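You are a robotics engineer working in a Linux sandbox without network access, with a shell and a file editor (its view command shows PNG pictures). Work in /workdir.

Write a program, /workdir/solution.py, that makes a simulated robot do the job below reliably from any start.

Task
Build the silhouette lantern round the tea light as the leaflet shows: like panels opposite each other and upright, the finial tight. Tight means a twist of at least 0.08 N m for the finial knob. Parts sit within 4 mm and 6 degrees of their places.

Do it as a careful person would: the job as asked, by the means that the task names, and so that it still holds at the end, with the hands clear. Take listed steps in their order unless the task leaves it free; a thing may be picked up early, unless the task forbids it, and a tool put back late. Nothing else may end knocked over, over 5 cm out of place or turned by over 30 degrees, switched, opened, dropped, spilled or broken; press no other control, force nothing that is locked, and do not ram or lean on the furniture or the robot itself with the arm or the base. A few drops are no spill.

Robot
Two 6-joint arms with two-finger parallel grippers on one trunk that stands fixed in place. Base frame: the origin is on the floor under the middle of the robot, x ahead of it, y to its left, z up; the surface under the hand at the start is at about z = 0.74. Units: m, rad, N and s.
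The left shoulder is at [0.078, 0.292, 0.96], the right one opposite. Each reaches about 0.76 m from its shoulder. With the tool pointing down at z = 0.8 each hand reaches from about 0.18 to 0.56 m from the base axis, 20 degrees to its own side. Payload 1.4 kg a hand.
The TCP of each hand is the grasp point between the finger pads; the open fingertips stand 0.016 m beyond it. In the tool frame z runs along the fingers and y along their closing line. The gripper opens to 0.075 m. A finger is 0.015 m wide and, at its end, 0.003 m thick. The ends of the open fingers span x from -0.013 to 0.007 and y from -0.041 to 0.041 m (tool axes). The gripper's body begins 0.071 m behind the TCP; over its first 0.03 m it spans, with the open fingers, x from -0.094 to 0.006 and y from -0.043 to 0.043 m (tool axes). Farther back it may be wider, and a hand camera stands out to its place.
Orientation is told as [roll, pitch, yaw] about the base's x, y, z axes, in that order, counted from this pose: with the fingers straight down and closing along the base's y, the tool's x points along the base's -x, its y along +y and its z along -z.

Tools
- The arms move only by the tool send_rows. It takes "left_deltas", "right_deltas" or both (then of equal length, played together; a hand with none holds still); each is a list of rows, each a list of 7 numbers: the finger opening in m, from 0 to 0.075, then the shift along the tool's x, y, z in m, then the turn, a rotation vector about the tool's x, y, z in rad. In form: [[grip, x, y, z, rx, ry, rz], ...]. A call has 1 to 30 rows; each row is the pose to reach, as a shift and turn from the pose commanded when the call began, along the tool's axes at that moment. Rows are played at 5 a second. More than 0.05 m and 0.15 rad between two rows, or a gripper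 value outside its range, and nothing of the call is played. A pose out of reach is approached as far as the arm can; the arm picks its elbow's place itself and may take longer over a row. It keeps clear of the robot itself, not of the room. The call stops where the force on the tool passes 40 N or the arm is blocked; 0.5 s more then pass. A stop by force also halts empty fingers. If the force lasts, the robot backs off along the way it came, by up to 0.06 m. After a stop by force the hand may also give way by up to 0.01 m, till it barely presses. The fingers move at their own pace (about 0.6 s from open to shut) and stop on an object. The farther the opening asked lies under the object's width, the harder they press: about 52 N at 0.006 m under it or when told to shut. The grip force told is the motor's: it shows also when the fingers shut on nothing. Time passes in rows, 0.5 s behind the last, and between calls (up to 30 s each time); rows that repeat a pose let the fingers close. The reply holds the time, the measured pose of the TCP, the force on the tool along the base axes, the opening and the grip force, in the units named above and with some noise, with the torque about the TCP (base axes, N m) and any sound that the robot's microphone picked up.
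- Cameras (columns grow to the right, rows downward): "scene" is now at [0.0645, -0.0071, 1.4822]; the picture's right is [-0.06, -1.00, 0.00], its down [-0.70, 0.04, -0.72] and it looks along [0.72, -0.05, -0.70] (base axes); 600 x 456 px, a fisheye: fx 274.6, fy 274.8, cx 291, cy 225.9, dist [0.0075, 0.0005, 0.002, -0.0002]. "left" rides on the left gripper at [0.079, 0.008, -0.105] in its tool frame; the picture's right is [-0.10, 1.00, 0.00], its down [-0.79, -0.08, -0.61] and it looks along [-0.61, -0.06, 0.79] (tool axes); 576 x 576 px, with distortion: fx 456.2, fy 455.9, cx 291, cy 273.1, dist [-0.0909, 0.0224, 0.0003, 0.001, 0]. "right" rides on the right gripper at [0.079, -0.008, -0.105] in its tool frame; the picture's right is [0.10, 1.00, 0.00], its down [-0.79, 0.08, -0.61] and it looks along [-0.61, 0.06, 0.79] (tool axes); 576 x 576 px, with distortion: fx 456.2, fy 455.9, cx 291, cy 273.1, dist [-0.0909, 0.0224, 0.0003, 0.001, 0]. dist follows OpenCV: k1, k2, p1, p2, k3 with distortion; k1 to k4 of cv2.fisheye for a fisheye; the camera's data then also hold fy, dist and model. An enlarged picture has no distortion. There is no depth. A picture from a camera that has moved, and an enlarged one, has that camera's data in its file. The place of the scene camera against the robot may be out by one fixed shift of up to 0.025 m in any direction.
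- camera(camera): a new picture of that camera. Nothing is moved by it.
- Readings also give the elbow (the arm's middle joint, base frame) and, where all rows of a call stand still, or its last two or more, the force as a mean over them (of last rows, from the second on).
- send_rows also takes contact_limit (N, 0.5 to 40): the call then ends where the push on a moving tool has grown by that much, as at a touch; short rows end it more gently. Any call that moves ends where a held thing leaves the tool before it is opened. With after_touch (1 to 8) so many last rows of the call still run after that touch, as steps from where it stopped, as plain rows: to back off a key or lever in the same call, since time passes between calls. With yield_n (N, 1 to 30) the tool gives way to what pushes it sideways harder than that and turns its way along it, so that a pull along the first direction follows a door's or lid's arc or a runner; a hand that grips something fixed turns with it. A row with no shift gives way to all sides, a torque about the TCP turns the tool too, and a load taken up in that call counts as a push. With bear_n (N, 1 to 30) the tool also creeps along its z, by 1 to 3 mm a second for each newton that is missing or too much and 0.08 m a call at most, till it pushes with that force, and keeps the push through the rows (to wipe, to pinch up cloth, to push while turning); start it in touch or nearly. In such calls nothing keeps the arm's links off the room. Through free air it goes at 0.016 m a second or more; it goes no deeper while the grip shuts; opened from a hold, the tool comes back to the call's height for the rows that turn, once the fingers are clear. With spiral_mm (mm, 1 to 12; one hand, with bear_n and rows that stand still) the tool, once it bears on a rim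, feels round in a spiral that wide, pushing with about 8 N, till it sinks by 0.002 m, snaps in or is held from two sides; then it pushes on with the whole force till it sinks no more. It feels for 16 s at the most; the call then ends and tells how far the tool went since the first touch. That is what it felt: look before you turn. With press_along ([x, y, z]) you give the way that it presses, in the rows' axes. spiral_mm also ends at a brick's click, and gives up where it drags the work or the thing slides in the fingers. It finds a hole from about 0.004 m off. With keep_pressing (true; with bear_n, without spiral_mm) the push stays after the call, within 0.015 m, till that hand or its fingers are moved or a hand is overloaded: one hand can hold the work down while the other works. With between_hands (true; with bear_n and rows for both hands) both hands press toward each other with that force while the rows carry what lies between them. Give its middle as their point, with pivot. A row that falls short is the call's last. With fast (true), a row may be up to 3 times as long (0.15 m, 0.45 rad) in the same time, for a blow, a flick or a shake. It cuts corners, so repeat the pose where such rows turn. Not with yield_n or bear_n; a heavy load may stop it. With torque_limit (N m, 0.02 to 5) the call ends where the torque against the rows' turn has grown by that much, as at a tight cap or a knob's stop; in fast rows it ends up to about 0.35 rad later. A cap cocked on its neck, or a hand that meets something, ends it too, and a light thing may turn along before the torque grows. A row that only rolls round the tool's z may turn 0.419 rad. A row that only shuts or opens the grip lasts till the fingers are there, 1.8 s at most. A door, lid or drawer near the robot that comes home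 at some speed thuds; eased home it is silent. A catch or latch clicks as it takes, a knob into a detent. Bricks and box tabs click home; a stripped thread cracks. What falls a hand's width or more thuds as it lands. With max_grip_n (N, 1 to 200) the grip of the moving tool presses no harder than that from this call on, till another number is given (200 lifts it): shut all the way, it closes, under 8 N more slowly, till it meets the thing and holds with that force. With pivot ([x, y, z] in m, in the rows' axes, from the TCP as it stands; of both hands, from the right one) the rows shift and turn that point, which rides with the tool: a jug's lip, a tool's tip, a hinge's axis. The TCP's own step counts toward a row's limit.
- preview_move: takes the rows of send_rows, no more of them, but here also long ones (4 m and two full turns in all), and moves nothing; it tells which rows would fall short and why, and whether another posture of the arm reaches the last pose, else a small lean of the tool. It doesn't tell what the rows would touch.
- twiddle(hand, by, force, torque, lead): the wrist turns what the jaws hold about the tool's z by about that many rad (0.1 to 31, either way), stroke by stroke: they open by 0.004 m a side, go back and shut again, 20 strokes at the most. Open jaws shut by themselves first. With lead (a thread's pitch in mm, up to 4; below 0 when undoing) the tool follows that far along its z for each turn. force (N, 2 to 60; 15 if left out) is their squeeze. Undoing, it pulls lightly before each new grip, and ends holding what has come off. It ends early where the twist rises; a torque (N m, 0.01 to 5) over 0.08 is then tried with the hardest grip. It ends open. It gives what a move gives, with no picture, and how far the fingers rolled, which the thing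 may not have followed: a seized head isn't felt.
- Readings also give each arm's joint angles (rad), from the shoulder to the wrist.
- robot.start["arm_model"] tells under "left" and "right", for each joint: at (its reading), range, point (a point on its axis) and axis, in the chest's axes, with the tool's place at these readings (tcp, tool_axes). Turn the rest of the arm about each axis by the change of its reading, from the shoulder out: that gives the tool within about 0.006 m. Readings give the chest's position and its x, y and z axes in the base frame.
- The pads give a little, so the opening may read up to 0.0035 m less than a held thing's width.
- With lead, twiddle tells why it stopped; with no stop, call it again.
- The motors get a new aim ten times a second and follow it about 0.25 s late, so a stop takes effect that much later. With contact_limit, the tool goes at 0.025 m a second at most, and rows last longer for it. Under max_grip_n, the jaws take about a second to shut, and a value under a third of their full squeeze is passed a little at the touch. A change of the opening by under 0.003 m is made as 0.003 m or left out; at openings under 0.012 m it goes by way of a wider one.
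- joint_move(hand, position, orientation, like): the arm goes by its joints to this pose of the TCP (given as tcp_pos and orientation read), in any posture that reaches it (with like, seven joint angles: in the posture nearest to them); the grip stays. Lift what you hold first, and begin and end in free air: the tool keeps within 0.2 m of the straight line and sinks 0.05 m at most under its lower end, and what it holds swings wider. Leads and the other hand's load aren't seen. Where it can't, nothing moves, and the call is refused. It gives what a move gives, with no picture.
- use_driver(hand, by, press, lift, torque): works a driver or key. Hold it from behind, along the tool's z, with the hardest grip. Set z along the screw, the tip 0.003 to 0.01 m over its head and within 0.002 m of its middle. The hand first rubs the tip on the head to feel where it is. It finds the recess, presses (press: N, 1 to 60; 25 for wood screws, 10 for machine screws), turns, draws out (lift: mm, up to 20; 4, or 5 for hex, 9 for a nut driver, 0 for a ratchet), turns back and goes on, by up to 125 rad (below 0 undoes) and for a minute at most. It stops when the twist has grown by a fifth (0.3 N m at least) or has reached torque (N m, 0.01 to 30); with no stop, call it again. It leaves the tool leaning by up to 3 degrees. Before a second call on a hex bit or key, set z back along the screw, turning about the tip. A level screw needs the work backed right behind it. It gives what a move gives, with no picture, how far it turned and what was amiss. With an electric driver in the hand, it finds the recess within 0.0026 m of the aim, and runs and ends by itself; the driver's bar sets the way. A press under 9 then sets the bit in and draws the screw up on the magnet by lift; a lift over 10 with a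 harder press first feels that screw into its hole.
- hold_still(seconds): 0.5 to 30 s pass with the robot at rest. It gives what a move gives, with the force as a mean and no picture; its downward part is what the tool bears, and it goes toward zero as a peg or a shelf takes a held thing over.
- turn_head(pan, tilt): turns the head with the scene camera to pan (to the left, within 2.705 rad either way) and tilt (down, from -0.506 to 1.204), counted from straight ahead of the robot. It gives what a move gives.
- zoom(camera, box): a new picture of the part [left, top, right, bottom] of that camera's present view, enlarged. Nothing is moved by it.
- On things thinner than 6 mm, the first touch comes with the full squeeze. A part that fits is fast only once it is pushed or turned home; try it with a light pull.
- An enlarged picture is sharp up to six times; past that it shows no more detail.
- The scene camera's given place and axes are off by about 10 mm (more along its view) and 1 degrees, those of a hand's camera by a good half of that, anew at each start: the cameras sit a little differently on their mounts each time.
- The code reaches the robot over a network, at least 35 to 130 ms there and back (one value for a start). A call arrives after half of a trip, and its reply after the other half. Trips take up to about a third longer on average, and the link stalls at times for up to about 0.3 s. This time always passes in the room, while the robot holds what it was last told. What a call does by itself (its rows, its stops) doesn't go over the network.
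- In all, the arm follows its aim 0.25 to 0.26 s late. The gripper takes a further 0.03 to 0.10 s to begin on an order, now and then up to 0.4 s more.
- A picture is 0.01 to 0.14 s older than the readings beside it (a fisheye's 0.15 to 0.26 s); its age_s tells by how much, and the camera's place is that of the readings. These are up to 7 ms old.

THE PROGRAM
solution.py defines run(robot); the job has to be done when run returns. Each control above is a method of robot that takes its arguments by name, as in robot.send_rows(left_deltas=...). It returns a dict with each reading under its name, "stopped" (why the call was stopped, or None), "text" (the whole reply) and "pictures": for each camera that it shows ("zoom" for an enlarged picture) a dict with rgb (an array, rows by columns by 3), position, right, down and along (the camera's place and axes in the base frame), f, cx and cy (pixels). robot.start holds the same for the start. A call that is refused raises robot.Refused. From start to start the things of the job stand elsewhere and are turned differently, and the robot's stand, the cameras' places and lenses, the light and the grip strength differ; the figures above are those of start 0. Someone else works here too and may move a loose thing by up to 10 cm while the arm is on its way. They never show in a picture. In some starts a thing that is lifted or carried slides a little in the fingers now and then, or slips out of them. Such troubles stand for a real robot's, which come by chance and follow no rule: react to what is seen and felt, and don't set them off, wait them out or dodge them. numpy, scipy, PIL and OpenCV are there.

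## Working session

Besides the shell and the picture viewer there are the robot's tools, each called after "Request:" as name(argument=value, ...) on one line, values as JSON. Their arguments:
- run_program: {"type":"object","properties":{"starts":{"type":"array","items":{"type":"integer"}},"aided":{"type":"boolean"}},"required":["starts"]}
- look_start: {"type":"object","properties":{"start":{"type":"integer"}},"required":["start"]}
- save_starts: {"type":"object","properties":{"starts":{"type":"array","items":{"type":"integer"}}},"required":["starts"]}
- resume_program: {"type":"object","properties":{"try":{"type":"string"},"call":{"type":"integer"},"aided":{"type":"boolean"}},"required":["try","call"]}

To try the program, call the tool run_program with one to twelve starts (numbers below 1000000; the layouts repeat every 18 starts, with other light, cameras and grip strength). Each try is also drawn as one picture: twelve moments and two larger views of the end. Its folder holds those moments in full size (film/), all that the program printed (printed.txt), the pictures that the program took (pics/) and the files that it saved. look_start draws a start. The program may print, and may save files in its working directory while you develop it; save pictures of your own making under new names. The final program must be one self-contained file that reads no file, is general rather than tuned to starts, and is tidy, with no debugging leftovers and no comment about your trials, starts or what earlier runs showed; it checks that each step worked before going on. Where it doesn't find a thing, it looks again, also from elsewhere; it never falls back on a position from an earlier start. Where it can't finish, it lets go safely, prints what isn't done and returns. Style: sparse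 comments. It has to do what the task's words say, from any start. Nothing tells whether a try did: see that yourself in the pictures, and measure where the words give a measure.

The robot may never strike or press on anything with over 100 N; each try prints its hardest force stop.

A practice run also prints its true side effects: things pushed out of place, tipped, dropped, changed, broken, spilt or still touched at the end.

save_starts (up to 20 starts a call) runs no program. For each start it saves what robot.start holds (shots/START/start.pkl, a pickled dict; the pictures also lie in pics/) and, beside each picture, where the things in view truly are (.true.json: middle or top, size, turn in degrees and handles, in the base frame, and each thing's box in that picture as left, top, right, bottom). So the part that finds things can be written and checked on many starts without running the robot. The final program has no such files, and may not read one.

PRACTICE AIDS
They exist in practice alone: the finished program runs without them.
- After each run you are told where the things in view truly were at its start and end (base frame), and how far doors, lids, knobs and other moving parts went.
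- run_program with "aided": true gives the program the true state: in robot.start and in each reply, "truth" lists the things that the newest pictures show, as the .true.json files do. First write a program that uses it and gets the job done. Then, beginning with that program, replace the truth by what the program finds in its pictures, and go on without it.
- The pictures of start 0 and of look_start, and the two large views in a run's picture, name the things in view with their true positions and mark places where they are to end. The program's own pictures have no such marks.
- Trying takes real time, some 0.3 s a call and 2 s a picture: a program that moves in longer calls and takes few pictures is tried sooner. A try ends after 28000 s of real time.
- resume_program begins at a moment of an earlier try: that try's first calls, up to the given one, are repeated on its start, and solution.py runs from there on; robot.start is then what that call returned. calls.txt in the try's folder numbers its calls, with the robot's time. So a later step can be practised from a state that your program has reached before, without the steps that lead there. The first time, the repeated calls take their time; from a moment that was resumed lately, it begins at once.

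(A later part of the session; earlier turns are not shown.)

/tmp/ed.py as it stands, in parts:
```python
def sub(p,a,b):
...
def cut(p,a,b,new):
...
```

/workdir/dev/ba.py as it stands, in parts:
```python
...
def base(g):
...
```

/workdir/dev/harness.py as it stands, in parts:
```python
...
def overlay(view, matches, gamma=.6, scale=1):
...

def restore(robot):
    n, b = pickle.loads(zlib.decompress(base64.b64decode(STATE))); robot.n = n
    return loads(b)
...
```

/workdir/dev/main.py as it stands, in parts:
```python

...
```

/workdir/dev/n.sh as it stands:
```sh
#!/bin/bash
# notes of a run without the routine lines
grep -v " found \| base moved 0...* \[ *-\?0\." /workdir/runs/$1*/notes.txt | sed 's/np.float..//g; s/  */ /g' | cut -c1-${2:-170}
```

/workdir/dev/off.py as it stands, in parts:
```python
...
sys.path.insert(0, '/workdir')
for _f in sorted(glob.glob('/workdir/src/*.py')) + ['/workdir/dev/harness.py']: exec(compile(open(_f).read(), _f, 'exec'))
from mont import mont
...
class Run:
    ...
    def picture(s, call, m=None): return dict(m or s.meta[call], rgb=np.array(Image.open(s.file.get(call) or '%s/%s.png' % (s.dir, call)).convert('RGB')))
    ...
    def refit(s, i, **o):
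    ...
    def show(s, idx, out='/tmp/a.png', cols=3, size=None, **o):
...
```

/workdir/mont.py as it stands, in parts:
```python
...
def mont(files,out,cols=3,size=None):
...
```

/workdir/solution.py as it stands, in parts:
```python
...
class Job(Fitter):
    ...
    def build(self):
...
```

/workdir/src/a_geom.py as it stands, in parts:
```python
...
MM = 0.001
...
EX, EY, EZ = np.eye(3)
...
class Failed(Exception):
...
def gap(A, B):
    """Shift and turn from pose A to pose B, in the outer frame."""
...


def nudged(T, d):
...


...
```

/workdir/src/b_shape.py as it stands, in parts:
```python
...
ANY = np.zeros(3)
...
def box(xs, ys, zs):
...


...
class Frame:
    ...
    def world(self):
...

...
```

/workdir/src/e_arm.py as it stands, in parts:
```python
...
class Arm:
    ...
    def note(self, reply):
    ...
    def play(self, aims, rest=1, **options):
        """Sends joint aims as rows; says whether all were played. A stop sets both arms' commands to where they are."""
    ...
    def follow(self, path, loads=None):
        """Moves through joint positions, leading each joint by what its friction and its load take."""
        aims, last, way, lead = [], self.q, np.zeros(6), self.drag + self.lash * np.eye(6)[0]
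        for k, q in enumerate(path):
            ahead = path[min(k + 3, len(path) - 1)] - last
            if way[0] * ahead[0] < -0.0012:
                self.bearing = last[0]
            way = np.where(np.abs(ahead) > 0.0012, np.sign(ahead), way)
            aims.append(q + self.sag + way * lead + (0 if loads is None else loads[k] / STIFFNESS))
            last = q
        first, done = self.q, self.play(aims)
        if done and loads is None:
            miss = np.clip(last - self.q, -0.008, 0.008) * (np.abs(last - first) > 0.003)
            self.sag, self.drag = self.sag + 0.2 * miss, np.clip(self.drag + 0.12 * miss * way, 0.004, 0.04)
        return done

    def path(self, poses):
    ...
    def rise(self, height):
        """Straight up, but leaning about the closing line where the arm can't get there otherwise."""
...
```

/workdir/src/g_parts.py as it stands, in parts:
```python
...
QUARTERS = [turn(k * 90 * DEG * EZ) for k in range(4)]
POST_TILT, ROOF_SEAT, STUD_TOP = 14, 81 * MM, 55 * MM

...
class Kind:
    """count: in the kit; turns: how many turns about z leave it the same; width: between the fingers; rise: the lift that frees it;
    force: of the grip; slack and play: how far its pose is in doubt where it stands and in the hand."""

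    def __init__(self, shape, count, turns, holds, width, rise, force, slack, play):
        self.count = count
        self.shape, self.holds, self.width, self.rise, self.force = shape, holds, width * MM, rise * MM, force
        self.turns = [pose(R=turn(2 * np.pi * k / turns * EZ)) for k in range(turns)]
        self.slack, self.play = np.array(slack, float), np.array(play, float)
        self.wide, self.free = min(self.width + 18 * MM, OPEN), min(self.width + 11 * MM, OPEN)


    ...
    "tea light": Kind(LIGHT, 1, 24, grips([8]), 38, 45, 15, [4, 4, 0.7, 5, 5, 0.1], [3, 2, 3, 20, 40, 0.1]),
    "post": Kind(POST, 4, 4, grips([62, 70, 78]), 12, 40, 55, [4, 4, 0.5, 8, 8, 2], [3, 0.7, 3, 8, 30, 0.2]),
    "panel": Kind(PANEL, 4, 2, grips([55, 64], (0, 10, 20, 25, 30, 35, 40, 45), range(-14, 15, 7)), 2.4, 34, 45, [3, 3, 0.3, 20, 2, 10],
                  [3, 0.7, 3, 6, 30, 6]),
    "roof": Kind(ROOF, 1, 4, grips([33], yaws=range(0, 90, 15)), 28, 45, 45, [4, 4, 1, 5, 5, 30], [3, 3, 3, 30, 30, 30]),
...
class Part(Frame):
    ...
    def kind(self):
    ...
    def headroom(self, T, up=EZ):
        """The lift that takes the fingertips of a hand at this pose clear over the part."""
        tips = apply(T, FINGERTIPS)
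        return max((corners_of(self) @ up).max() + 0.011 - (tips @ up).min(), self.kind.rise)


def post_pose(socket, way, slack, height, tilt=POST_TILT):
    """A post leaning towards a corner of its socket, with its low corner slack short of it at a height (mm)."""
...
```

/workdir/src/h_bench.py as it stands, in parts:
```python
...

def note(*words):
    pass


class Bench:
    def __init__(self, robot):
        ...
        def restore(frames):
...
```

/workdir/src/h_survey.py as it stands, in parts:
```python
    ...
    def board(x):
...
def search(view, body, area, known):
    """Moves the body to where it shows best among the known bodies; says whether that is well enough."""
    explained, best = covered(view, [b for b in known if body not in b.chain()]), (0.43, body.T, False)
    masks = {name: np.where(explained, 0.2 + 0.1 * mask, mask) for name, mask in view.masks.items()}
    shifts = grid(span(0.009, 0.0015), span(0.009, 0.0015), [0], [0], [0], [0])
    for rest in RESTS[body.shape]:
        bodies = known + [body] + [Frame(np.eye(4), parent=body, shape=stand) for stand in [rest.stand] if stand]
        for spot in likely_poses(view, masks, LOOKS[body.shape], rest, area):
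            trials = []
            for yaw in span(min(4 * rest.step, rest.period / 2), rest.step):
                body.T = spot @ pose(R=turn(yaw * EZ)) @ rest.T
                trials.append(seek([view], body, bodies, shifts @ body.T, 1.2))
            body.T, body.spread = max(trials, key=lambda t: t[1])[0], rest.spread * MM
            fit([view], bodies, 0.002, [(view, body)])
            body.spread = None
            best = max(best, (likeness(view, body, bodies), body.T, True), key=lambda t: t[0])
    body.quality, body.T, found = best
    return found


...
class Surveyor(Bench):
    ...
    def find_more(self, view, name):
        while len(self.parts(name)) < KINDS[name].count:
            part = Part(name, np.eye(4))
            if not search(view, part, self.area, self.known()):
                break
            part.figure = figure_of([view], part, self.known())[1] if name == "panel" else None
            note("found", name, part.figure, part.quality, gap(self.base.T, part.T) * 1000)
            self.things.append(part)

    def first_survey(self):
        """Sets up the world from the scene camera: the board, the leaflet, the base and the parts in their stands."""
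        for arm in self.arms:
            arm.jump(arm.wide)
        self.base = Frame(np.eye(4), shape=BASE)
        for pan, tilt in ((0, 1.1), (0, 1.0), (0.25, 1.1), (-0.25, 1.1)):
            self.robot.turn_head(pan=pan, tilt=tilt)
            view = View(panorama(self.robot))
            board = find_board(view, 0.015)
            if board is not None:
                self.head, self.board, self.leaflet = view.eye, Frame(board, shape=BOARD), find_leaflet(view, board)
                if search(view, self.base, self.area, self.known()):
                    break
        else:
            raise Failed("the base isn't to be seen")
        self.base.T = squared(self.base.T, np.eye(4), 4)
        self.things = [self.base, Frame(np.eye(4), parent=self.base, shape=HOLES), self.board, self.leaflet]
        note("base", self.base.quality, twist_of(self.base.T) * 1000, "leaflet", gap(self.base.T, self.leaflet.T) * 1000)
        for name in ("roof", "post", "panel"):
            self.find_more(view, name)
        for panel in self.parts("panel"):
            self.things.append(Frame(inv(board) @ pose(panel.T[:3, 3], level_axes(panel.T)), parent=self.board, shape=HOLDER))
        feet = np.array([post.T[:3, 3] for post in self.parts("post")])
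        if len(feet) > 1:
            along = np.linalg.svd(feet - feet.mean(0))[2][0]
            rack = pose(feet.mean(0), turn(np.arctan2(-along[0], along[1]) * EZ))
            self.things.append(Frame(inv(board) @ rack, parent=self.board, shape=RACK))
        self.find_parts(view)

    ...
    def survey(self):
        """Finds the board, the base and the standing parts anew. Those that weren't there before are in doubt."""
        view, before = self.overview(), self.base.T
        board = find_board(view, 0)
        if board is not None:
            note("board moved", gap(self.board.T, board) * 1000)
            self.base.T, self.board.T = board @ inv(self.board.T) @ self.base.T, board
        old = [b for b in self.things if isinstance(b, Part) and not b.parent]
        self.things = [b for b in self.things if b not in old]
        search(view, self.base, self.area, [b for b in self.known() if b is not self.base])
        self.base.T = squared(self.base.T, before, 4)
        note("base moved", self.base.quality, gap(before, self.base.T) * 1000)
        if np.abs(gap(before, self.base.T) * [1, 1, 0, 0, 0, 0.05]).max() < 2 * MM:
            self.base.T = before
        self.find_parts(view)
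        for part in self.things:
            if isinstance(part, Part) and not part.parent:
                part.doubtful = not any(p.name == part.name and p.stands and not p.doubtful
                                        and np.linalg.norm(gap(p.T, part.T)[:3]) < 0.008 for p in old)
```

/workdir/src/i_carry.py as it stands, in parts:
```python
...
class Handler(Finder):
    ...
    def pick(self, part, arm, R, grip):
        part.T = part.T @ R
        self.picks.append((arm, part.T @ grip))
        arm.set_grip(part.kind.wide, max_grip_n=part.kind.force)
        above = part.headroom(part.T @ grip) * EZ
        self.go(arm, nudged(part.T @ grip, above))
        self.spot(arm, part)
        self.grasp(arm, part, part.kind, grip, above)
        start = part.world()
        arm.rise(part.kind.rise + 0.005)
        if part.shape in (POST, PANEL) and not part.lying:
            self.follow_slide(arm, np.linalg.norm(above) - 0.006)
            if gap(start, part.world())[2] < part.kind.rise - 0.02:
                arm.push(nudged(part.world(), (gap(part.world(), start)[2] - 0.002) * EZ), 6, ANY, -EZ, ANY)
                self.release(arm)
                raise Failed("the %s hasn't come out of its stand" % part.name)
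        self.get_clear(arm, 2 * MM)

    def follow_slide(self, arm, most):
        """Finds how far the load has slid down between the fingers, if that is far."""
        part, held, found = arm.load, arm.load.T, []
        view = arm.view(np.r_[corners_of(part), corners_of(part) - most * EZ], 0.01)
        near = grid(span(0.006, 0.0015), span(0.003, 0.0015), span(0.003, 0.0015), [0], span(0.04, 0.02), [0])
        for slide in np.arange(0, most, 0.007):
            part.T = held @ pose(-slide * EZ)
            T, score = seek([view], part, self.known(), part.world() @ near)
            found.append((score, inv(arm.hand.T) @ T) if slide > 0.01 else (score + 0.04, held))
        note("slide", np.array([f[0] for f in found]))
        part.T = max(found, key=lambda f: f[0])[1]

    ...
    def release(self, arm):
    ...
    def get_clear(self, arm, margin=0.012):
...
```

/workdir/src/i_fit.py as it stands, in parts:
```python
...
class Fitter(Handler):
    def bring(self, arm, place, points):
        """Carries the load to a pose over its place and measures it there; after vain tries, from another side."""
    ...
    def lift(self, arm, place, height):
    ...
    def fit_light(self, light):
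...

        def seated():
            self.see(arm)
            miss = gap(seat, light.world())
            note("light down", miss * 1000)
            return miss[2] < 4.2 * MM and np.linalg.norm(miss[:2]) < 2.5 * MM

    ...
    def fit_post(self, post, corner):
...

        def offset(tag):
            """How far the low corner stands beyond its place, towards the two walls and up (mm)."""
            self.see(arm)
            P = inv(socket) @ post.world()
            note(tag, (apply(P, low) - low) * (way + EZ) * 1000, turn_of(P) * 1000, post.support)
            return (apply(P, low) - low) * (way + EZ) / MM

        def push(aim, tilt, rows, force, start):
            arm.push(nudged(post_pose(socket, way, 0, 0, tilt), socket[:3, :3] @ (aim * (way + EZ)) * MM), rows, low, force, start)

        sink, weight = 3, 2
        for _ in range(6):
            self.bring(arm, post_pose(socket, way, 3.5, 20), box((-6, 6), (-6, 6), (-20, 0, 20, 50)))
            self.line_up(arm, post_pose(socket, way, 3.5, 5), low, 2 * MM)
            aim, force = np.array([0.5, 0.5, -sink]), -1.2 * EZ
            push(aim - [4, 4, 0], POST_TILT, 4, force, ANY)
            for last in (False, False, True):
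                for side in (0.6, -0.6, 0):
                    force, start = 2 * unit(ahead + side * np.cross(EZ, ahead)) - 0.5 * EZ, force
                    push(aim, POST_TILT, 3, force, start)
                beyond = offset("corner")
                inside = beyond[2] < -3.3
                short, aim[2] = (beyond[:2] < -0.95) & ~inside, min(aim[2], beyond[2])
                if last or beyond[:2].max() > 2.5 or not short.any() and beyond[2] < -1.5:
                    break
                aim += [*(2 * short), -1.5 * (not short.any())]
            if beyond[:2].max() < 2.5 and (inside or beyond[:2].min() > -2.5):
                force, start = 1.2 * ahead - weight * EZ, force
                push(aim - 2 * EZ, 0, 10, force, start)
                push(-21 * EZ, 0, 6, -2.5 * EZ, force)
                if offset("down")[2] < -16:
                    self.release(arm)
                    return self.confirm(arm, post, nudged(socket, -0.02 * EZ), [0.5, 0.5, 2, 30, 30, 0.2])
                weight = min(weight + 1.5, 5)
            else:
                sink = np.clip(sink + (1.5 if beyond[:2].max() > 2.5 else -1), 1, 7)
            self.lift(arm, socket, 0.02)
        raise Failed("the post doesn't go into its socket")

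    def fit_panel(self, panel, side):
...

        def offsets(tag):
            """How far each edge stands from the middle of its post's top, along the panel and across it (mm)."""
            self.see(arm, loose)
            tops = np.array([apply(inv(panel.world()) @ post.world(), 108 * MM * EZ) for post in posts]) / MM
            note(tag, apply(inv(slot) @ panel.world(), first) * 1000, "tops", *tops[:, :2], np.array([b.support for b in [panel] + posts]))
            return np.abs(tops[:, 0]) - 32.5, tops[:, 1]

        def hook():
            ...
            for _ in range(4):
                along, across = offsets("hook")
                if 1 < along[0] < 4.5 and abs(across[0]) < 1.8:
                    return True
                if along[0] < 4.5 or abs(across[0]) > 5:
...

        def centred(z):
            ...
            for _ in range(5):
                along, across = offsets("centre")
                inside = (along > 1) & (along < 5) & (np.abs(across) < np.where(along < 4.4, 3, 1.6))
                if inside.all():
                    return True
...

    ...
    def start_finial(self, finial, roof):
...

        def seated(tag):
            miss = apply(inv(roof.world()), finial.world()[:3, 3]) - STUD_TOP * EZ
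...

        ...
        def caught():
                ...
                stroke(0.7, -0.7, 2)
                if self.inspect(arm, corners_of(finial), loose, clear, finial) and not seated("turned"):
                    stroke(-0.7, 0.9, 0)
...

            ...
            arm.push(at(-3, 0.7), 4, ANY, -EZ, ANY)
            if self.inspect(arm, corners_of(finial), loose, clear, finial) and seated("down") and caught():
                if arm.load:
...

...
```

```bash
cd /workdir && cat > /tmp/e1.py <<'EOF'
import sys; sys.path.insert(0,'/workdir/dev')
from ed import *
S='/workdir/src/'
sub(S+'e_arm.py','''        first, done = self.q, self.play(aims)
        if done and loads is None:
            miss = np.clip(last - self.q, -0.008, 0.008) * (np.abs(last - first) > 0.003)
''','''        move, done = last - self.q, self.play(aims)
        blocked = (last - self.q) @ move > 0.5 * move @ move and np.abs(move).max() > 0.018
        if done and loads is None and not blocked:
            miss = np.clip(last - self.q, -0.008, 0.008) * (np.abs(move) > 0.003)
''')
cut(S+'i_carry.py','''        start = part.world()
        arm.rise(part.kind.rise + 0.005)''','''    def follow_slide''','''        start = part.world()
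        arm.rise(part.kind.rise + 0.005)
        if part.kind.stand:
            self.pull_clear(arm, start, above[2] - HEADROOM)
        self.get_clear(arm, 2 * MM)

    def pull_clear(self, arm, start, overlap):
        """Puts the load back if it has stayed behind in its stand, else lifts it so far that no slide leaves it there."""
        part = arm.load
        self.follow_slide(arm, overlap + 0.005)
        risen = gap(start, part.world())[2]
        if risen < part.kind.stand - 3 * MM:
            arm.push(nudged(part.world(), -(risen + 2 * MM) * EZ), 6, ANY, -EZ, ANY)
            self.release(arm)
            raise Failed("the %s hasn't come out of its stand" % part.name)
        arm.rise(overlap + part.kind.stand - part.kind.rise)

''')
sub(S+'g_parts.py','''    """count: in the kit; turns: how many turns about z leave it the same; width: between the fingers; rise: the lift that frees it;
    force: of the grip; slack and play: how far its pose is in doubt where it stands and in the hand."""

    def __init__(self, shape, count, turns, holds, width, rise, force, slack, play):
        self.count = count
''','''    """count: in the kit; turns: how many turns about z leave it the same; width: between the fingers;
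    rise: the lift that frees it; force: of the grip; slack and play: how far its pose is in doubt where it stands
    and in the hand; stand: how deep it sits in its stand."""

    def __init__(self, shape, count, turns, holds, width, rise, force, slack, play, stand=0):
        self.count, self.stand = count, stand * MM
''')
sub(S+'g_parts.py','[3, 0.7, 3, 8, 30, 0.2]),','[3, 0.7, 3, 8, 30, 0.2], 24),')
sub(S+'g_parts.py','[3, 0.7, 3, 6, 30, 6]),','[3, 0.7, 3, 6, 30, 6], 14),')
sub(S+'g_parts.py','.max() + 0.011 - (tips','.max() + HEADROOM - (tips')
sub(S+'g_parts.py','POST_TILT, ROOF_SEAT, STUD_TOP = 14, 81 * MM, 55 * MM','POST_TILT, ROOF_SEAT, STUD_TOP, HEADROOM = 14, 81 * MM, 55 * MM, 11 * MM')
sub(S+'i_fit.py','self.bring(arm, post_pose(socket, way, 3.5, 20), box((-6, 6), (-6, 6), (-20, 0, 20, 50)))','self.bring(arm, post_pose(socket, way, 3.5, 30), box((-6, 6), (-6, 6), (-30, -10, 10, 40)))')
sub(S+'i_fit.py','''                sink = np.clip(sink + (1.5 if beyond[:2].max() > 2.5 else -1), 1, 7)
            self.lift(arm, socket, 0.02)''','''                sink = np.clip(sink + (1.5 if beyond[:2].max() > 2.5 else -1), 1, 7)
            self.lift(arm, socket, 0.025)''')
sub(S+'h_survey.py','''        if board is not None:
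            note("board moved"''','''        if board is not None and np.abs(gap(self.board.T, board) * [1, 1, 0, 0, 0, 0.25]).max() > 5 * MM:
            note("board moved"''')
EOF
python3 /tmp/e1.py; dev/n.sh 036_start96 190 | sed -n '131,150p'; dev/n.sh 036_start96 190 | sed -n '61,91p'
```

```text
## checkpoint 7 call 576 t 1134.8
 579 f246 spot panel 0.83 [ 1.6 3.1 -0.2 22.4 -0.9 14.9]
 583 f246 take right 35.0 [ 0.9 1.1 0.9 -3.9 -0.3 3.6] 0.0013
 585 f246 slide [0.66 0.61 0.6 0.56 0.54]
 589 f247 watch 39 0.41 0.92
 595 f255 line up [-0.2 1.3 0.4] [ 7.2 -0.5 2.5] 0.81
 599 f259 hook [-34.8 -0.5 81.1] tops [-34.6 -2. ] [40.8 -4. ] [0.84 0.68 0.63]
 605 f264 watch 39 0.42 0.92
 610 f272 line up [-1.1 0.8 -1.2] [1.8 1.9 0.6] 0.8
 614 f276 hook [-31.7 2.1 80.1] tops [-38.1 -3.5] [35.5 -2.5] [0.78 0.62 0.82]
 618 f280 hook [-32.7 -0.1 83.7] tops [-37.9 -1.2] [35.7 -0.4] [0.78 0.61 0.83]
 622 f284 hook [-32.4 0.1 82.7] tops [-38. -1.5] [35.6 -0.4] [0.78 0.57 0.84]
 626 f288 hook [-35. -1.4 81.2] tops [-35.1 0.4] [38.5 0.9] [0.73 0.53 0.78]
 630 f292 centre [-33.3 2. 78.8] tops [-35.7 -0.3] [38.6 -3.4] [0.83 0.64 0.84]
 634 f296 centre [-34.5 0. 72.1] tops [-36. -0.5] [37.9 -0.5] [0.84 0.6 0.83]
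 638 f300 centre [-32.8 -0.1 74.5] tops [-35.7 -0.5] [36.3 -0.5] [0.82 0.62 0.79]
 641 f304 centre [-33.2 -0.7 43. ] tops [-36.2 -0.5] [36.6 -0.6] [0.82 0.69 0.91]
 649 f312 confirm panel 0.91 [-0. 0.6 0.5 4.8 -1. 4.2]
## checkpoint 8 call 649 t 1239.0
 652 f313 spot panel 0.88 [ 3.3 -0.2 -0.1 -7.9 -0.2 7.6]
## checkpoint 3+ call 283 t 572.3
 294 f104 tumbled post 0.64 [458.2 70.4 755. ] 0.11
 303 f108 examined post [(0.36), (0.87)] [-43.7 -0.1 6.8] -0.0069
 303 f108 ends [((0.01374696), None), ((0.12872663), None)]
 307 f109 spot post 0.87 [-2.7 -2. 0.9 -2.8 -3.5 5.6]
 315 f109 take left 0.0 [ 1. 1.6 4.1 -5.8 5.7 -0. ] 0.0115
 317 f110 spot post 0.88 [ 0.4 0.5 -0. -27. -7.4 2. ]
 317 f110 meeting inf None
 317 f110 set down 3.42 [315.9 143.9 754.7] [0.42 0.9 0.07]
 322 f110 TROUBLE the post is to be taken anew
 336 f110 board moved [ 0.01 -0.05 0. 0. 0. -0.11]
## checkpoint 3++ call 336 t 706.3
 347 f110 tumbled post 0.7 [329.6 185.5 750.3] 0.0393
 354 f116 examined post [(0.62), (0.64)] [-153.6 111.9 -22.8] 0.0078
 360 f122 examined post [(0.68), (0.66)] [-152.8 110.5 -24.2] -0.012
 360 f122 ends [((0.086528026), None), ((0.020623868), None)]
 363 f123 spot post 0.72 [ 4.4 1.3 1.2 -8.8 7. 15. ]
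 369 f123 take left 0.0 [ 1.3 -4.4 2.5 15.5 1.8 -10.8] 0.0117
 371 f124 spot post 0.94 [-0.5 3.5 -2.5 75.3 1.6 -2.1]
 371 f124 meeting 3.19 [[ 0.28 -0.59 -0.76]
 [ 0.44 0.08 0.95]]
 374 f125 spot post 0.93 [ -0.1 -1.4 1.2 -50.7 3.2 4.2]
 377 f126 meet 0.83 [ -0.4 -4. 4.6 2.1 1.9 -15.9]
 380 f127 meet 0.9 [-0. 1.6 -4.3 10.8 -7.3 6.4]
 386 f127 take right -0.0 [ 0.4 0.7 0.1 -1. -1.3 -3. ] 0.0115
 394 f128 watch 29 0.75 0.91
 403 f134 line up [-1.5 -0.7 -3.7] [10. 11.7 2.9] 0.85
 409 f137 corner [ 0.1 -0.4 -4.9] [-179.3 170.1 -1.8] 0.9
 413 f141 slid? slid 0.74 0.75 [-0.09 0.03 -0.1 ] [-1. -0.1 -0.8 -2.3 23.6 0.1]
 413 f141 down [ 0.8 0.5 -20.1] [ 0.6 0.4 -2. ] 0.88
 418 f144 confirm post 0.85 [-0.5 0.6 0.3 3.7 1.6 0. ]
```

```bash
cd /workdir && cat > /tmp/t.py <<'EOF'
from dev.off import *
r=Run('036_start96')
r.show([258,287],'/tmp/a.png',cols=2,size=750)
EOF
PYTHONPATH=/workdir OMP_NUM_THREADS=1 python3 /tmp/t.py
```

```text
258 [598, 599] [('BASE', np.float64(0.9)), ('POST', np.float64(0.63)), ('POST', np.float64(0.68)), ('PANEL', np.float64(0.84))]
287 [625, 626] [('BASE', np.float64(0.91)), ('POST', np.float64(0.78)), ('POST', np.float64(0.53)), ('PANEL', np.float64(0.73))]
```

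View /tmp/a.png

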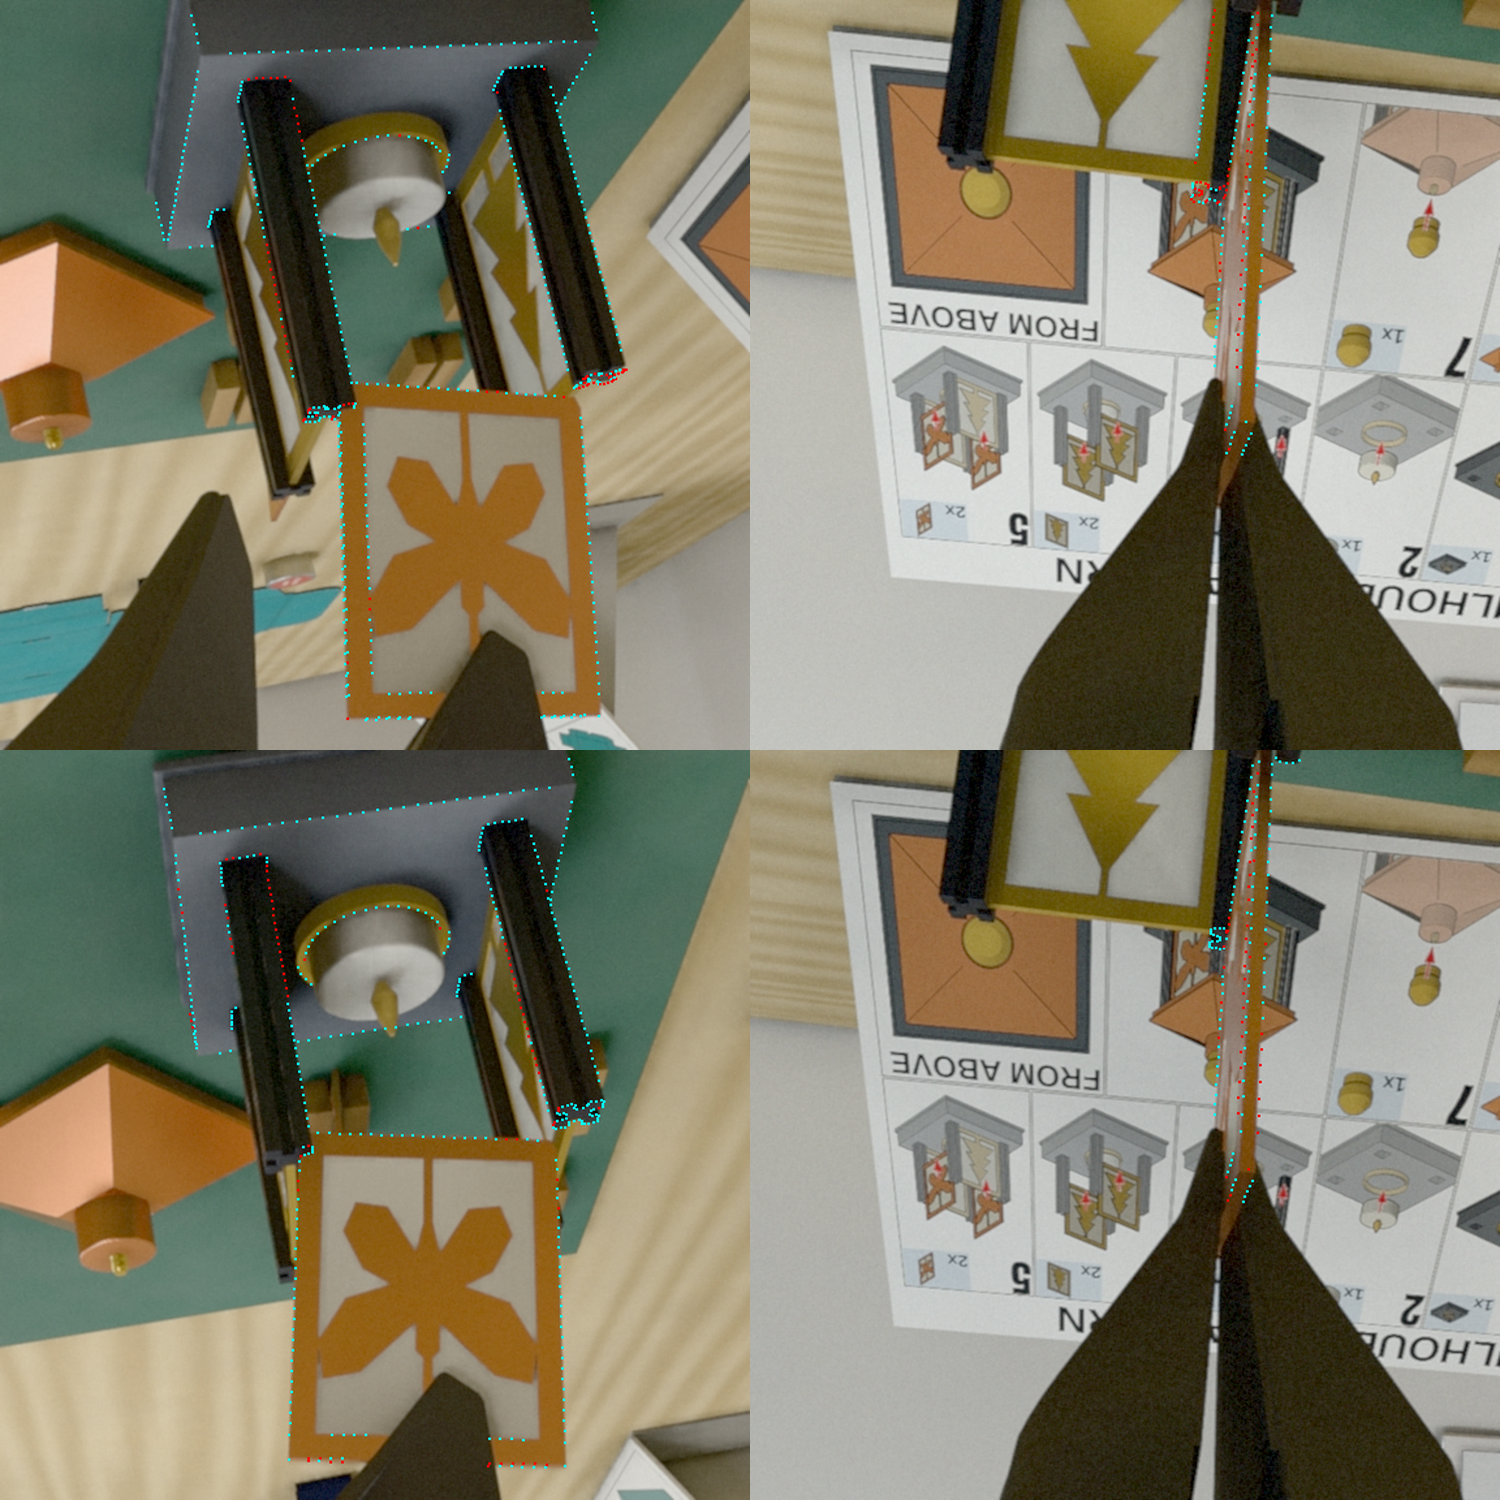

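```bash
cd /workdir && cat > /tmp/e1.py <<'EOF'
import sys,re; sys.path.insert(0,'/workdir/dev')
from ed import *
S='/workdir/src/'
F=S+'i_fit.py'
sub(F,'''        def offsets(tag):
            """How far each edge stands from the middle of its post's top, along the panel and across it (mm)."""''','''        def offsets():
            """How far each edge stands from the middle of its post's top, along the panel and across it (mm),
            and whether that is in its groove."""''')
sub(F,'''            return np.abs(tops[:, 0]) - 32.5, tops[:, 1]
''','''            along, across = np.abs(tops[:, 0]) - 32.5, tops[:, 1]
            return along, across, (along > 1) & (along < 5) & (np.abs(across) < np.where(along < 4.4, 3, 1.6))
''')
sub(F,'''                along, across = offsets("hook")
                if 1 < along[0] < 4.5 and abs(across[0]) < 1.8:
''','''                along, across, inside = offsets()
                if inside[0] and along[0] < 4.5:
''')
sub(F,'''                along, across = offsets("centre")
                inside = (along > 1) & (along < 5) & (np.abs(across) < np.where(along < 4.4, 3, 1.6))
''','''                along, across, inside = offsets()
''')
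s=open(F).read()
s=s.replace('def offset(tag)','def offset()').replace('offset("corner")','offset()').replace('offset("down")','offset()')
s=s.replace('def seated(tag)','def seated()').replace('seated("turned")','seated()').replace('seated("down")','seated()')
s=s.replace('note(tag, ','note(caller(), ')
open(F,'w').write(s)
sub(S+'h_survey.py','''    body.quality, body.T, found = best
    return found''','''    note("found", getattr(body, "name", "base"), best[0], best[1][:3, 3] * 1000)
    _, body.T, found = best
    return found''')
sub(S+'h_survey.py','''            note("found", name, part.figure, part.quality, gap(self.base.T, part.T) * 1000)
''','')
sub(S+'h_survey.py','note("base", self.base.quality, ','note("base", ')
sub(S+'h_survey.py','note("base moved", self.base.quality, ','note("base moved", ')
sub(S+'h_bench.py','''def note(*words):
    pass


''','')
s=open('/workdir/dev/harness.py').read()
s=s.replace('def restore(robot):','def caller():\n    import sys\n    return sys._getframe(2).f_code.co_name\n\ndef restore(robot):')
open('/workdir/dev/harness.py','w').write(s)
EOF
python3 /tmp/e1.py
cat > build.sh <<'EOF'
#!/bin/bash
# ./build.sh            -> final solution.py ; ./build.sh exp.py -> dev build with harness + experiment
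cd /workdir
if [ -z "$1" ]; then cat src/*.py | grep -v '^ *note(' > solution.py; else cat src/*.py dev/harness.py "$@" > solution.py; fi
python3 -m py_compile solution.py && wc -l solution.py
EOF
./build.sh; grep -n "[^.f] note(\|caller\|tag" solution.py; python3 -m pyflakes solution.py 2>&1 | head; awk 'length>135' solution.py | wc -l; cat dev/sum.py; ./build.sh dev/main.py; tar czf bak/v7.tgz src dev build.sh
```

```text
2454 solution.py
366:def fit(views, bodies, reach, pairs, stages=(1.0, 0.7, 0.45, 0.3, 0.3)):
376:    for stage, width in enumerate(stages):
385:            if stage < 2:
386:                uv = uv + best_shift(view, uv, normal, E[:, 15:], reach * scale / (1 + 3 * stage))
387:            leash = max(1.5, width * (1.2 * MM + 0.15 * reach * (stage < 2)) * scale + 0.6)
python3.13: No module named pyflakes
2
import sys,glob,re
for d in sorted(glob.glob('/workdir/runs/'+sys.argv[1]+'*')):
    L=open(d+'/notes.txt').read().split('\n'); cps=[l.split() for l in L if l.startswith('## checkpoint')]
    end=[l for l in L if l.startswith('calls')]; calls=[int(c[4]) for c in cps]+[int(end[0].split()[1])]
    print(d.split('/')[-1],'DONE' if any(re.search(r'f\d+ DONE',l) for l in L) else 'NOT DONE',end[0],'|',' '.join('%s:%d'%(c[2],b-a) for c,a,b in zip(cps,calls,calls[1:])))
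    for l in L:
        m=re.search(r'slid\? \S+ (\S+) (\S+)',l)
        if re.search(r'TROUBLE|DROP|GIVE|examined|\[call|Error|Failed|Dropped|tight|Refused',l) or m and float(m[2])>float(m[1])+.02 and max(abs(float(x)) for x in l.split("[")[1].split("]")[0].split()[:3])>7 or 'base moved' in l and max(map(lambda x:abs(float(x)),l.split('[')[1][:-1].split()[:2]))>2: print('   ',l[:230])
2646 solution.py
```

Request:
run_program(starts=[118,119,120,121,122,123])

```text
start 118: the program ran to its end; ended at 1254 s after 710 calls; force stops 0; side effects: none; picture: runs/037_start118/film.png
truly, at the start (base frame, m): battery tea light middle [0.339, 0.11, 0.766], turned -162.0 degrees; corner post middle [0.527, 0.198, 0.803], turned -90.0 degrees; corner post middle [0.527, 0.153, 0.803], turned -90.0 degrees; corner post middle [0.527, 0.108, 0.803], turned -90.0 degrees; corner post middle [0.527, 0.063, 0.803], turned -90.0 degrees; fir tree panel middle [0.555, -0.22, 0.792], turned -90.0 degrees; butterfly panel middle [0.555, -0.32, 0.792], turned -90.0 degrees; fir tree panel middle [0.465, -0.32, 0.792], turned -90.0 degrees; butterfly panel middle [0.465, -0.22, 0.792], turned -90.0 degrees; lantern roof middle [0.392, -0.297, 0.776], turned 95.0 degrees; finial knob middle [0.58, 0.245, 0.764], turned -133.0 degrees
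truly, at the end (base frame, m): corner post middle [0.508, -0.106, 0.809], turned -90.0 degrees; corner post middle [0.508, -0.033, 0.809], turned -90.0 degrees; corner post middle [0.436, -0.106, 0.809], turned -91.0 degrees; corner post middle [0.436, -0.034, 0.809], turned -91.0 degrees; fir tree panel middle [0.436, -0.069, 0.818], turned 90.0 degrees; butterfly panel middle [0.471, -0.105, 0.818], turned 180.0 degrees; lantern roof middle [0.472, -0.07, 0.883], turned 90.0 degrees; finial knob middle [0.472, -0.07, 0.92], turned -140.0 degrees
 708 f433 DONE 1243.5

start 119: the program ran to its end; ended at 1172 s after 685 calls; force stops 0; side effects: none; picture: runs/037_start119/film.png
truly, at the start (base frame, m): battery tea light middle [0.287, 0.045, 0.766], turned 170.0 degrees; corner post middle [0.477, 0.197, 0.803], turned -90.0 degrees; corner post middle [0.477, 0.152, 0.803], turned -90.0 degrees; corner post middle [0.477, 0.107, 0.803], turned -90.0 degrees; corner post middle [0.477, 0.062, 0.803], turned -90.0 degrees; fir tree panel middle [0.505, -0.22, 0.792], turned -90.0 degrees; butterfly panel middle [0.505, -0.32, 0.792], turned -90.0 degrees; fir tree panel middle [0.415, -0.32, 0.792], turned -90.0 degrees; butterfly panel middle [0.415, -0.22, 0.792], turned -90.0 degrees; lantern roof middle [0.325, -0.348, 0.776], turned -86.0 degrees; lantern base middle [0.422, -0.07, 0.765], turned -90.0 degrees; green job board middle [0.392, -0.07, 0.756], turned -90.0 degrees; lantern leaflet middle [0.693, -0.076, 0.873], turned -85.0 degrees
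truly, at the end (base frame, m): corner post middle [0.458, -0.106, 0.809], turned -90.0 degrees; corner post middle [0.458, -0.034, 0.809], turned -1.0 degrees; corner post middle [0.386, -0.106, 0.809], turned 179.0 degrees; corner post middle [0.386, -0.034, 0.809], turned -1.0 degrees; fir tree panel middle [0.386, -0.069, 0.818], turned 89.0 degrees; butterfly panel middle [0.421, -0.106, 0.818], turned 179.0 degrees; lantern roof middle [0.422, -0.07, 0.883], turned 180.0 degrees; finial knob middle [0.422, -0.07, 0.92], turned 11.0 degrees; pendant box middle [0.422, -0.76, 0.749], turned -86.0 degrees
 683 f367 DONE 1161.2

start 120: the program ran to its end; ended at 1111 s after 657 calls; force stops 0; side effects: none; picture: runs/037_start120/film.png
truly, at the start (base frame, m): battery tea light middle [0.373, -0.018, 0.766], turned 40.0 degrees; corner post middle [0.527, 0.198, 0.803], turned -90.0 degrees; corner post middle [0.527, 0.153, 0.803], turned -90.0 degrees; corner post middle [0.527, 0.108, 0.803], turned -90.0 degrees; corner post middle [0.527, 0.063, 0.803], turned -90.0 degrees; fir tree panel middle [0.555, -0.22, 0.792], turned -90.0 degrees; butterfly panel middle [0.555, -0.32, 0.792], turned -90.0 degrees; fir tree panel middle [0.465, -0.32, 0.792], turned -90.0 degrees; butterfly panel middle [0.465, -0.22, 0.792], turned -90.0 degrees; lantern roof middle [0.389, -0.232, 0.776], turned -16.0 degrees; finial knob middle [0.48, 0.051, 0.764], turned -51.0 degrees; pendant box middle [0.472, -0.76, 0.749], turned -86.0 degrees
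truly, at the end (base frame, m): corner post middle [0.508, -0.105, 0.809], turned -90.0 degrees; corner post middle [0.508, -0.033, 0.809], turned -91.0 degrees; corner post middle [0.436, -0.105, 0.809], turned 179.0 degrees; corner post middle [0.436, -0.033, 0.809], turned -91.0 degrees; fir tree panel middle [0.436, -0.068, 0.818], turned 89.0 degrees; butterfly panel middle [0.472, -0.105, 0.818], turned 180.0 degrees; lantern roof middle [0.472, -0.069, 0.883], turned 0.0 degrees; finial knob middle [0.472, -0.069, 0.92], turned 3.0 degrees
 655 f416 DONE 1098.6

start 121: the program ran to its end; ended at 1175 s after 704 calls; force stops 0; side effects: none; picture: runs/037_start121/film.png
truly, at the start (base frame, m): battery tea light middle [0.293, 0.006, 0.766], turned -14.0 degrees; corner post middle [0.477, 0.247, 0.803], turned -90.0 degrees; corner post middle [0.477, 0.202, 0.803], turned -90.0 degrees; corner post middle [0.477, 0.157, 0.803], turned -90.0 degrees; corner post middle [0.477, 0.112, 0.803], turned -90.0 degrees; fir tree panel middle [0.505, -0.17, 0.792], turned -90.0 degrees; butterfly panel middle [0.505, -0.27, 0.792], turned -90.0 degrees; fir tree panel middle [0.415, -0.27, 0.792], turned -90.0 degrees; butterfly panel middle [0.415, -0.17, 0.792], turned -90.0 degrees; lantern roof middle [0.317, -0.21, 0.776], turned -90.0 degrees; finial knob middle [0.431, 0.297, 0.764], turned -156.0 degrees; lantern base middle [0.422, -0.02, 0.765], turned -90.0 degrees; green job board middle [0.392, -0.02, 0.756], turned -90.0 degrees; lantern leaflet middle [0.657, -0.055, 0.873], turned -91.0 degrees
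truly, at the end (base frame, m): corner post middle [0.458, -0.056, 0.809], turned -1.0 degrees; corner post middle [0.458, 0.017, 0.809], turned 89.0 degrees; corner post middle [0.385, -0.056, 0.809], turned 180.0 degrees; corner post middle [0.385, 0.017, 0.809], turned -91.0 degrees; fir tree panel middle [0.386, -0.019, 0.818], turned -90.0 degrees; butterfly panel middle [0.421, -0.056, 0.818], turned 179.0 degrees; lantern roof middle [0.422, -0.019, 0.883], turned -90.0 degrees; finial knob middle [0.422, -0.019, 0.92], turned -161.0 degrees; pendant box middle [0.422, -0.71, 0.749], turned -86.0 degrees; wax tin middle [0.512, -0.71, 0.748], turned -90.0 degrees
 702 f422 DONE 1164.4

start 122: the program ran to its end; ended at 1036 s after 657 calls; force stops 0; side effects: none; picture: runs/037_start122/film.png
truly, at the start (base frame, m): battery tea light middle [0.258, 0.208, 0.766], turned -112.0 degrees; corner post middle [0.427, 0.247, 0.803], turned -90.0 degrees; corner post middle [0.427, 0.202, 0.803], turned -90.0 degrees; corner post middle [0.427, 0.157, 0.803], turned -90.0 degrees; corner post middle [0.427, 0.112, 0.803], turned -90.0 degrees; fir tree panel middle [0.455, -0.17, 0.792], turned -90.0 degrees; butterfly panel middle [0.455, -0.27, 0.792], turned -90.0 degrees; fir tree panel middle [0.365, -0.27, 0.792], turned -90.0 degrees; butterfly panel middle [0.365, -0.17, 0.792], turned -90.0 degrees; lantern roof middle [0.267, -0.21, 0.776], turned -90.0 degrees; finial knob middle [0.385, 0.178, 0.764], turned -88.0 degrees; lantern base middle [0.372, -0.02, 0.765], turned -90.0 degrees; green job board middle [0.342, -0.02, 0.756], turned -90.0 degrees; lantern leaflet middle [0.64, -0.038, 0.873], turned -93.0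 degrees
truly, at the end (base frame, m): corner post middle [0.408, -0.056, 0.809], turned -1.0 degrees; corner post middle [0.408, 0.016, 0.809], turned 179.0 degrees; corner post middle [0.336, -0.056, 0.809], turned -91.0 degrees; corner post middle [0.336, 0.016, 0.809], turned -91.0 degrees; fir tree panel middle [0.336, -0.019, 0.818], turned -90.0 degrees; lantern roof middle [0.372, -0.02, 0.883], turned 0.0 degrees; finial knob middle [0.372, -0.02, 0.92], turned -109.0 degrees; pendant box middle [0.372, -0.71, 0.749], turned -86.0 degrees; wax tin middle [0.462, -0.71, 0.748], turned -90.0 degrees
 655 f408 DONE 1025.4

start 123: the program ran to its end; ended at 1392 s after 753 calls; force stops 0; side effects: none; picture: runs/037_start123/film.png
truly, at the start (base frame, m): battery tea light middle [0.36, 0.136, 0.766], turned 162.0 degrees; corner post middle [0.427, 0.198, 0.803], turned -90.0 degrees; corner post middle [0.427, 0.153, 0.803], turned -90.0 degrees; corner post middle [0.427, 0.108, 0.803], turned -90.0 degrees; corner post middle [0.427, 0.063, 0.803], turned -90.0 degrees; fir tree panel middle [0.455, -0.22, 0.792], turned -90.0 degrees; butterfly panel middle [0.455, -0.32, 0.792], turned -90.0 degrees; fir tree panel middle [0.365, -0.32, 0.792], turned -90.0 degrees; butterfly panel middle [0.365, -0.22, 0.792], turned -90.0 degrees; lantern roof middle [0.287, -0.234, 0.776], turned 78.0 degrees; finial knob middle [0.365, 0.08, 0.764], turned 95.0 degrees; lantern base middle [0.372, -0.07, 0.765], turned -90.0 degrees; green job board middle [0.342, -0.07, 0.756], turned -90.0 degrees; lantern leaflet middle [0.646, -0.162, 0.873], turned -99.0 degrees
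truly, at the end (base frame, m): corner post middle [0.408, -0.106, 0.809], turned 180.0 degrees; corner post middle [0.336, -0.106, 0.809], turned 0.0 degrees; corner post middle [0.336, -0.034, 0.809], turned -90.0 degrees; fir tree panel middle [0.336, -0.069, 0.818], turned 90.0 degrees; lantern roof middle [0.372, -0.07, 0.883], turned 0.0 degrees; finial knob middle [0.372, -0.07, 0.92], turned 105.0 degrees; pendant box middle [0.372, -0.76, 0.749], turned -86.0 degrees
 751 f373 DONE 1381.4
```

```bash
cd /workdir; python3 dev/sum.py 037 | cut -c1-220
```

```text
037_start118 DONE calls 710 cpu 199 fits 433 | 0:27 1:41 2:35 3:18 3+:41 4:33 5:53 6:70 7:47 8:41 9:31 10:210
     169 f79 TROUBLE the post isn't where it was
     191 f84 examined post [np.float64(0.98), np.float64(0.7)] [ 57.9 178.  -26.2] 1.0
     697 f415 tight [0.   0.   0.28 0.22] 0.07
037_start119 DONE calls 685 cpu 186 fits 367 | 0:24 1:42 2:39 3:29 3+:39 4:44 5:52 6:51 7:45 8:39 9:27 10:191
     183 f82 TROUBLE the post hasn't come out of its stand
     204 f87 examined post [np.float64(0.99), np.float64(0.84)] [ 54.9 179.1 -26.1] 1.0
     672 f355 tight [0.   0.   0.18 0.48 0.31] 0.07
037_start120 DONE calls 657 cpu 162 fits 416 | 0:23 1:49 2:39 3:35 4:50 5:50 6:44 7:45 8:40 9:29 10:191
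     644 f398 tight [0.   0.   0.29 0.44] 0.09
037_start121 DONE calls 704 cpu 173 fits 422 | 0:32 1:40 2:38 3:39 4:36 5:52 6:52 7:47 8:43 9:16 9+:40 10:206
     445 f255 TROUBLE the roof isn't where it was
     467 f260 examined roof [np.float64(0.88), np.float64(0.81)] [ -67.7 -151.4  -24.5] 1.0
     691 f404 tight [0.   0.   0.07 0.1  0.18 0.28 0.28] 0.07
037_start122 DONE calls 657 cpu 153 fits 408 | 0:39 1:48 2:33 3:35 4:31 5:45 6:67 7:40 8:44 9:25 10:188
     644 f390 tight [0.   0.   0.23 0.28] 0.06
037_start123 DONE calls 753 cpu 295 fits 373 | 0:25 1:36 2:31 3:26 3+:68 3++:29 3+++:42 4:38 5:47 6:43 7:45 8:44 9:30 10:187
     166 f73 TROUBLE the post hasn't come out of its stand
     200 f78 examined post [np.float64(0.22), np.float64(0.59)] [ 74.9 128.7 -16. ] -0.0768
     206 f83 examined post [np.float64(0.57), np.float64(0.56)] [ 74.8 127.6 -16.1] -0.08
       [call 220 send_rows] None | the right forearm leant on something, up to 12 N
       [call 221 send_rows] None | the right forearm leant on something, up to 13 N
       [call 222 send_rows] None | the right forearm leant on something, up to 12 N
       [call 223 send_rows] None | the right forearm leant on something, up to 13 N
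     224 f88 TROUBLE the post isn't seen in the other hand
       [call 225 send_rows] None | the right forearm leant on something, up to 13 N
       [call 226 send_rows] None | the right forearm leant on something, up to 13 N
       [call 227 send_rows] None | the right forearm leant on something, up to 13 N
       [call 228 send_rows] None | the right forearm leant on something, up to 13 N
       [call 229 send_rows] None | the right forearm leant on something, up to 13 N
     257 f92 TROUBLE the post isn't seen in the other hand
     740 f355 tight [0.   0.   0.21 0.51] 0.06
```

```bash
cd /workdir && dev/n.sh 037_start119 150 | grep -B4 "hasn't come"; dev/n.sh 037_start123 150 | grep -B4 -A32 "hasn't come" | grep -v "leant"; dev/n.sh 037_start118 150 | grep -B2 "isn't where"; grep -h " slide " runs/037*/notes.txt | wc -l; cat > /tmp/t.py <<'EOF'
from dev.off import *
import re
ims=[]
for name in ('037_start119','037_start123'):
    r=Run(name); L=open(r.dir+'/notes.txt').read().split('\n')
    k=[i for i,l in enumerate(L) if "hasn't come" in l][0]; c=int(L[k-1].split()[0])
    ims.append((255*(r.picture(c)['rgb']/255)**.6).astype(np.uint8))
r=Run('037_start118'); views,b,m=r.refit(78); ims.append(overlay(views[0],m))
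mont(ims,'/tmp/a.png',3,560)
EOF
PYTHONPATH=/workdir OMP_NUM_THREADS=1 python3 /tmp/t.py
```

```text
## checkpoint 3 call 168 t 306.6
 171 f82 spot post 0.86 [-0.2 -0. -0.2 1.5 -3.3 -0.3]
 177 f82 take left 20.0 [ 0.3 -0.4 1.9 3.6 1.3 1.6] 0.0116
 179 f82 slide [0.76 0.7 0.59 0.79 0.77 0.74 0.69 0.58]
 183 f82 TROUBLE the post hasn't come out of its stand
## checkpoint 3 call 154 t 278.0
 157 f73 spot post 0.84 [ 0.4 0. -0.2 2.8 -7.1 -0.5]
 160 f73 take left 20.0 [-0.5 -1. 1.5 4.4 -0.5 -6.9] 0.0115
 162 f73 slide [0.78 0.7 0.66 0.81 0.84 0.8 0.69 0.57]
 166 f73 TROUBLE the post hasn't come out of its stand
 180 f73 base moved [-0.4 0.1 -0. 0. 0. 2.4]
## checkpoint 3+ call 180 t 312.1
 200 f78 examined post [(0.22), (0.59)] [ 74.9 128.7 -16. ] -0.0768
 206 f83 examined post [(0.57), (0.56)] [ 74.8 127.6 -16.1] -0.08
 206 f83 ends [((0.24048384), None), ((0.008655673), None)]
 209 f84 spot post 0.88 [ 0.3 -1.5 -1.2 13.8 18.5 0.3]
 213 f84 take left 0.0 [0.3 0.6 0.2 2.6 2.9 2.4] 0.0115
 215 f85 spot post 0.91 [ 0.1 4.2 1.6 37.8 2.7 0.8]
 215 f85 meeting 4.79 [[ 0.3 -0.79 -0.53]
 [ 0.28 -0.04 0.9 ]]
 218 f86 spot post 0.64 [ -0.2 0.9 1.6 483.7 -13.9 -0.4]
 224 f88 TROUBLE the post isn't seen in the other hand
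 248 f88 base moved [-0.54 0.21 -0.03 0. 0.01 0.69]
## checkpoint 3++ call 248 t 472.1
 249 f89 spot post 0.93 [ 0.2 -0.9 -1.4 -406.4 2.9 0. ]
 249 f89 meeting 4.23 [[ 0.5 -0.6 -0.6]
 [ 0.3 0.1 1. ]]
 253 f90 spot post 0.65 [ -0.1 1.3 0.7 430.5 -7.3 0.5]
 257 f92 TROUBLE the post isn't seen in the other hand
 277 f92 base moved [-0.53 0.21 -0.03 0. 0.01 0.5 ]
## checkpoint 3+++ call 277 t 559.7
 278 f93 spot post 0.93 [ 0.1 -1.2 -0.6 -409.2 3.8 -1.2]
 278 f93 meeting 4.22 [[ 0.3 -0.5 -0.8]
## checkpoint 3 call 166 t 313.4
 169 f79 spot post 0.44 [ 1.9 2.1 1.6 2.5 12. 1.7]
 169 f79 TROUBLE the post isn't where it was
49
```

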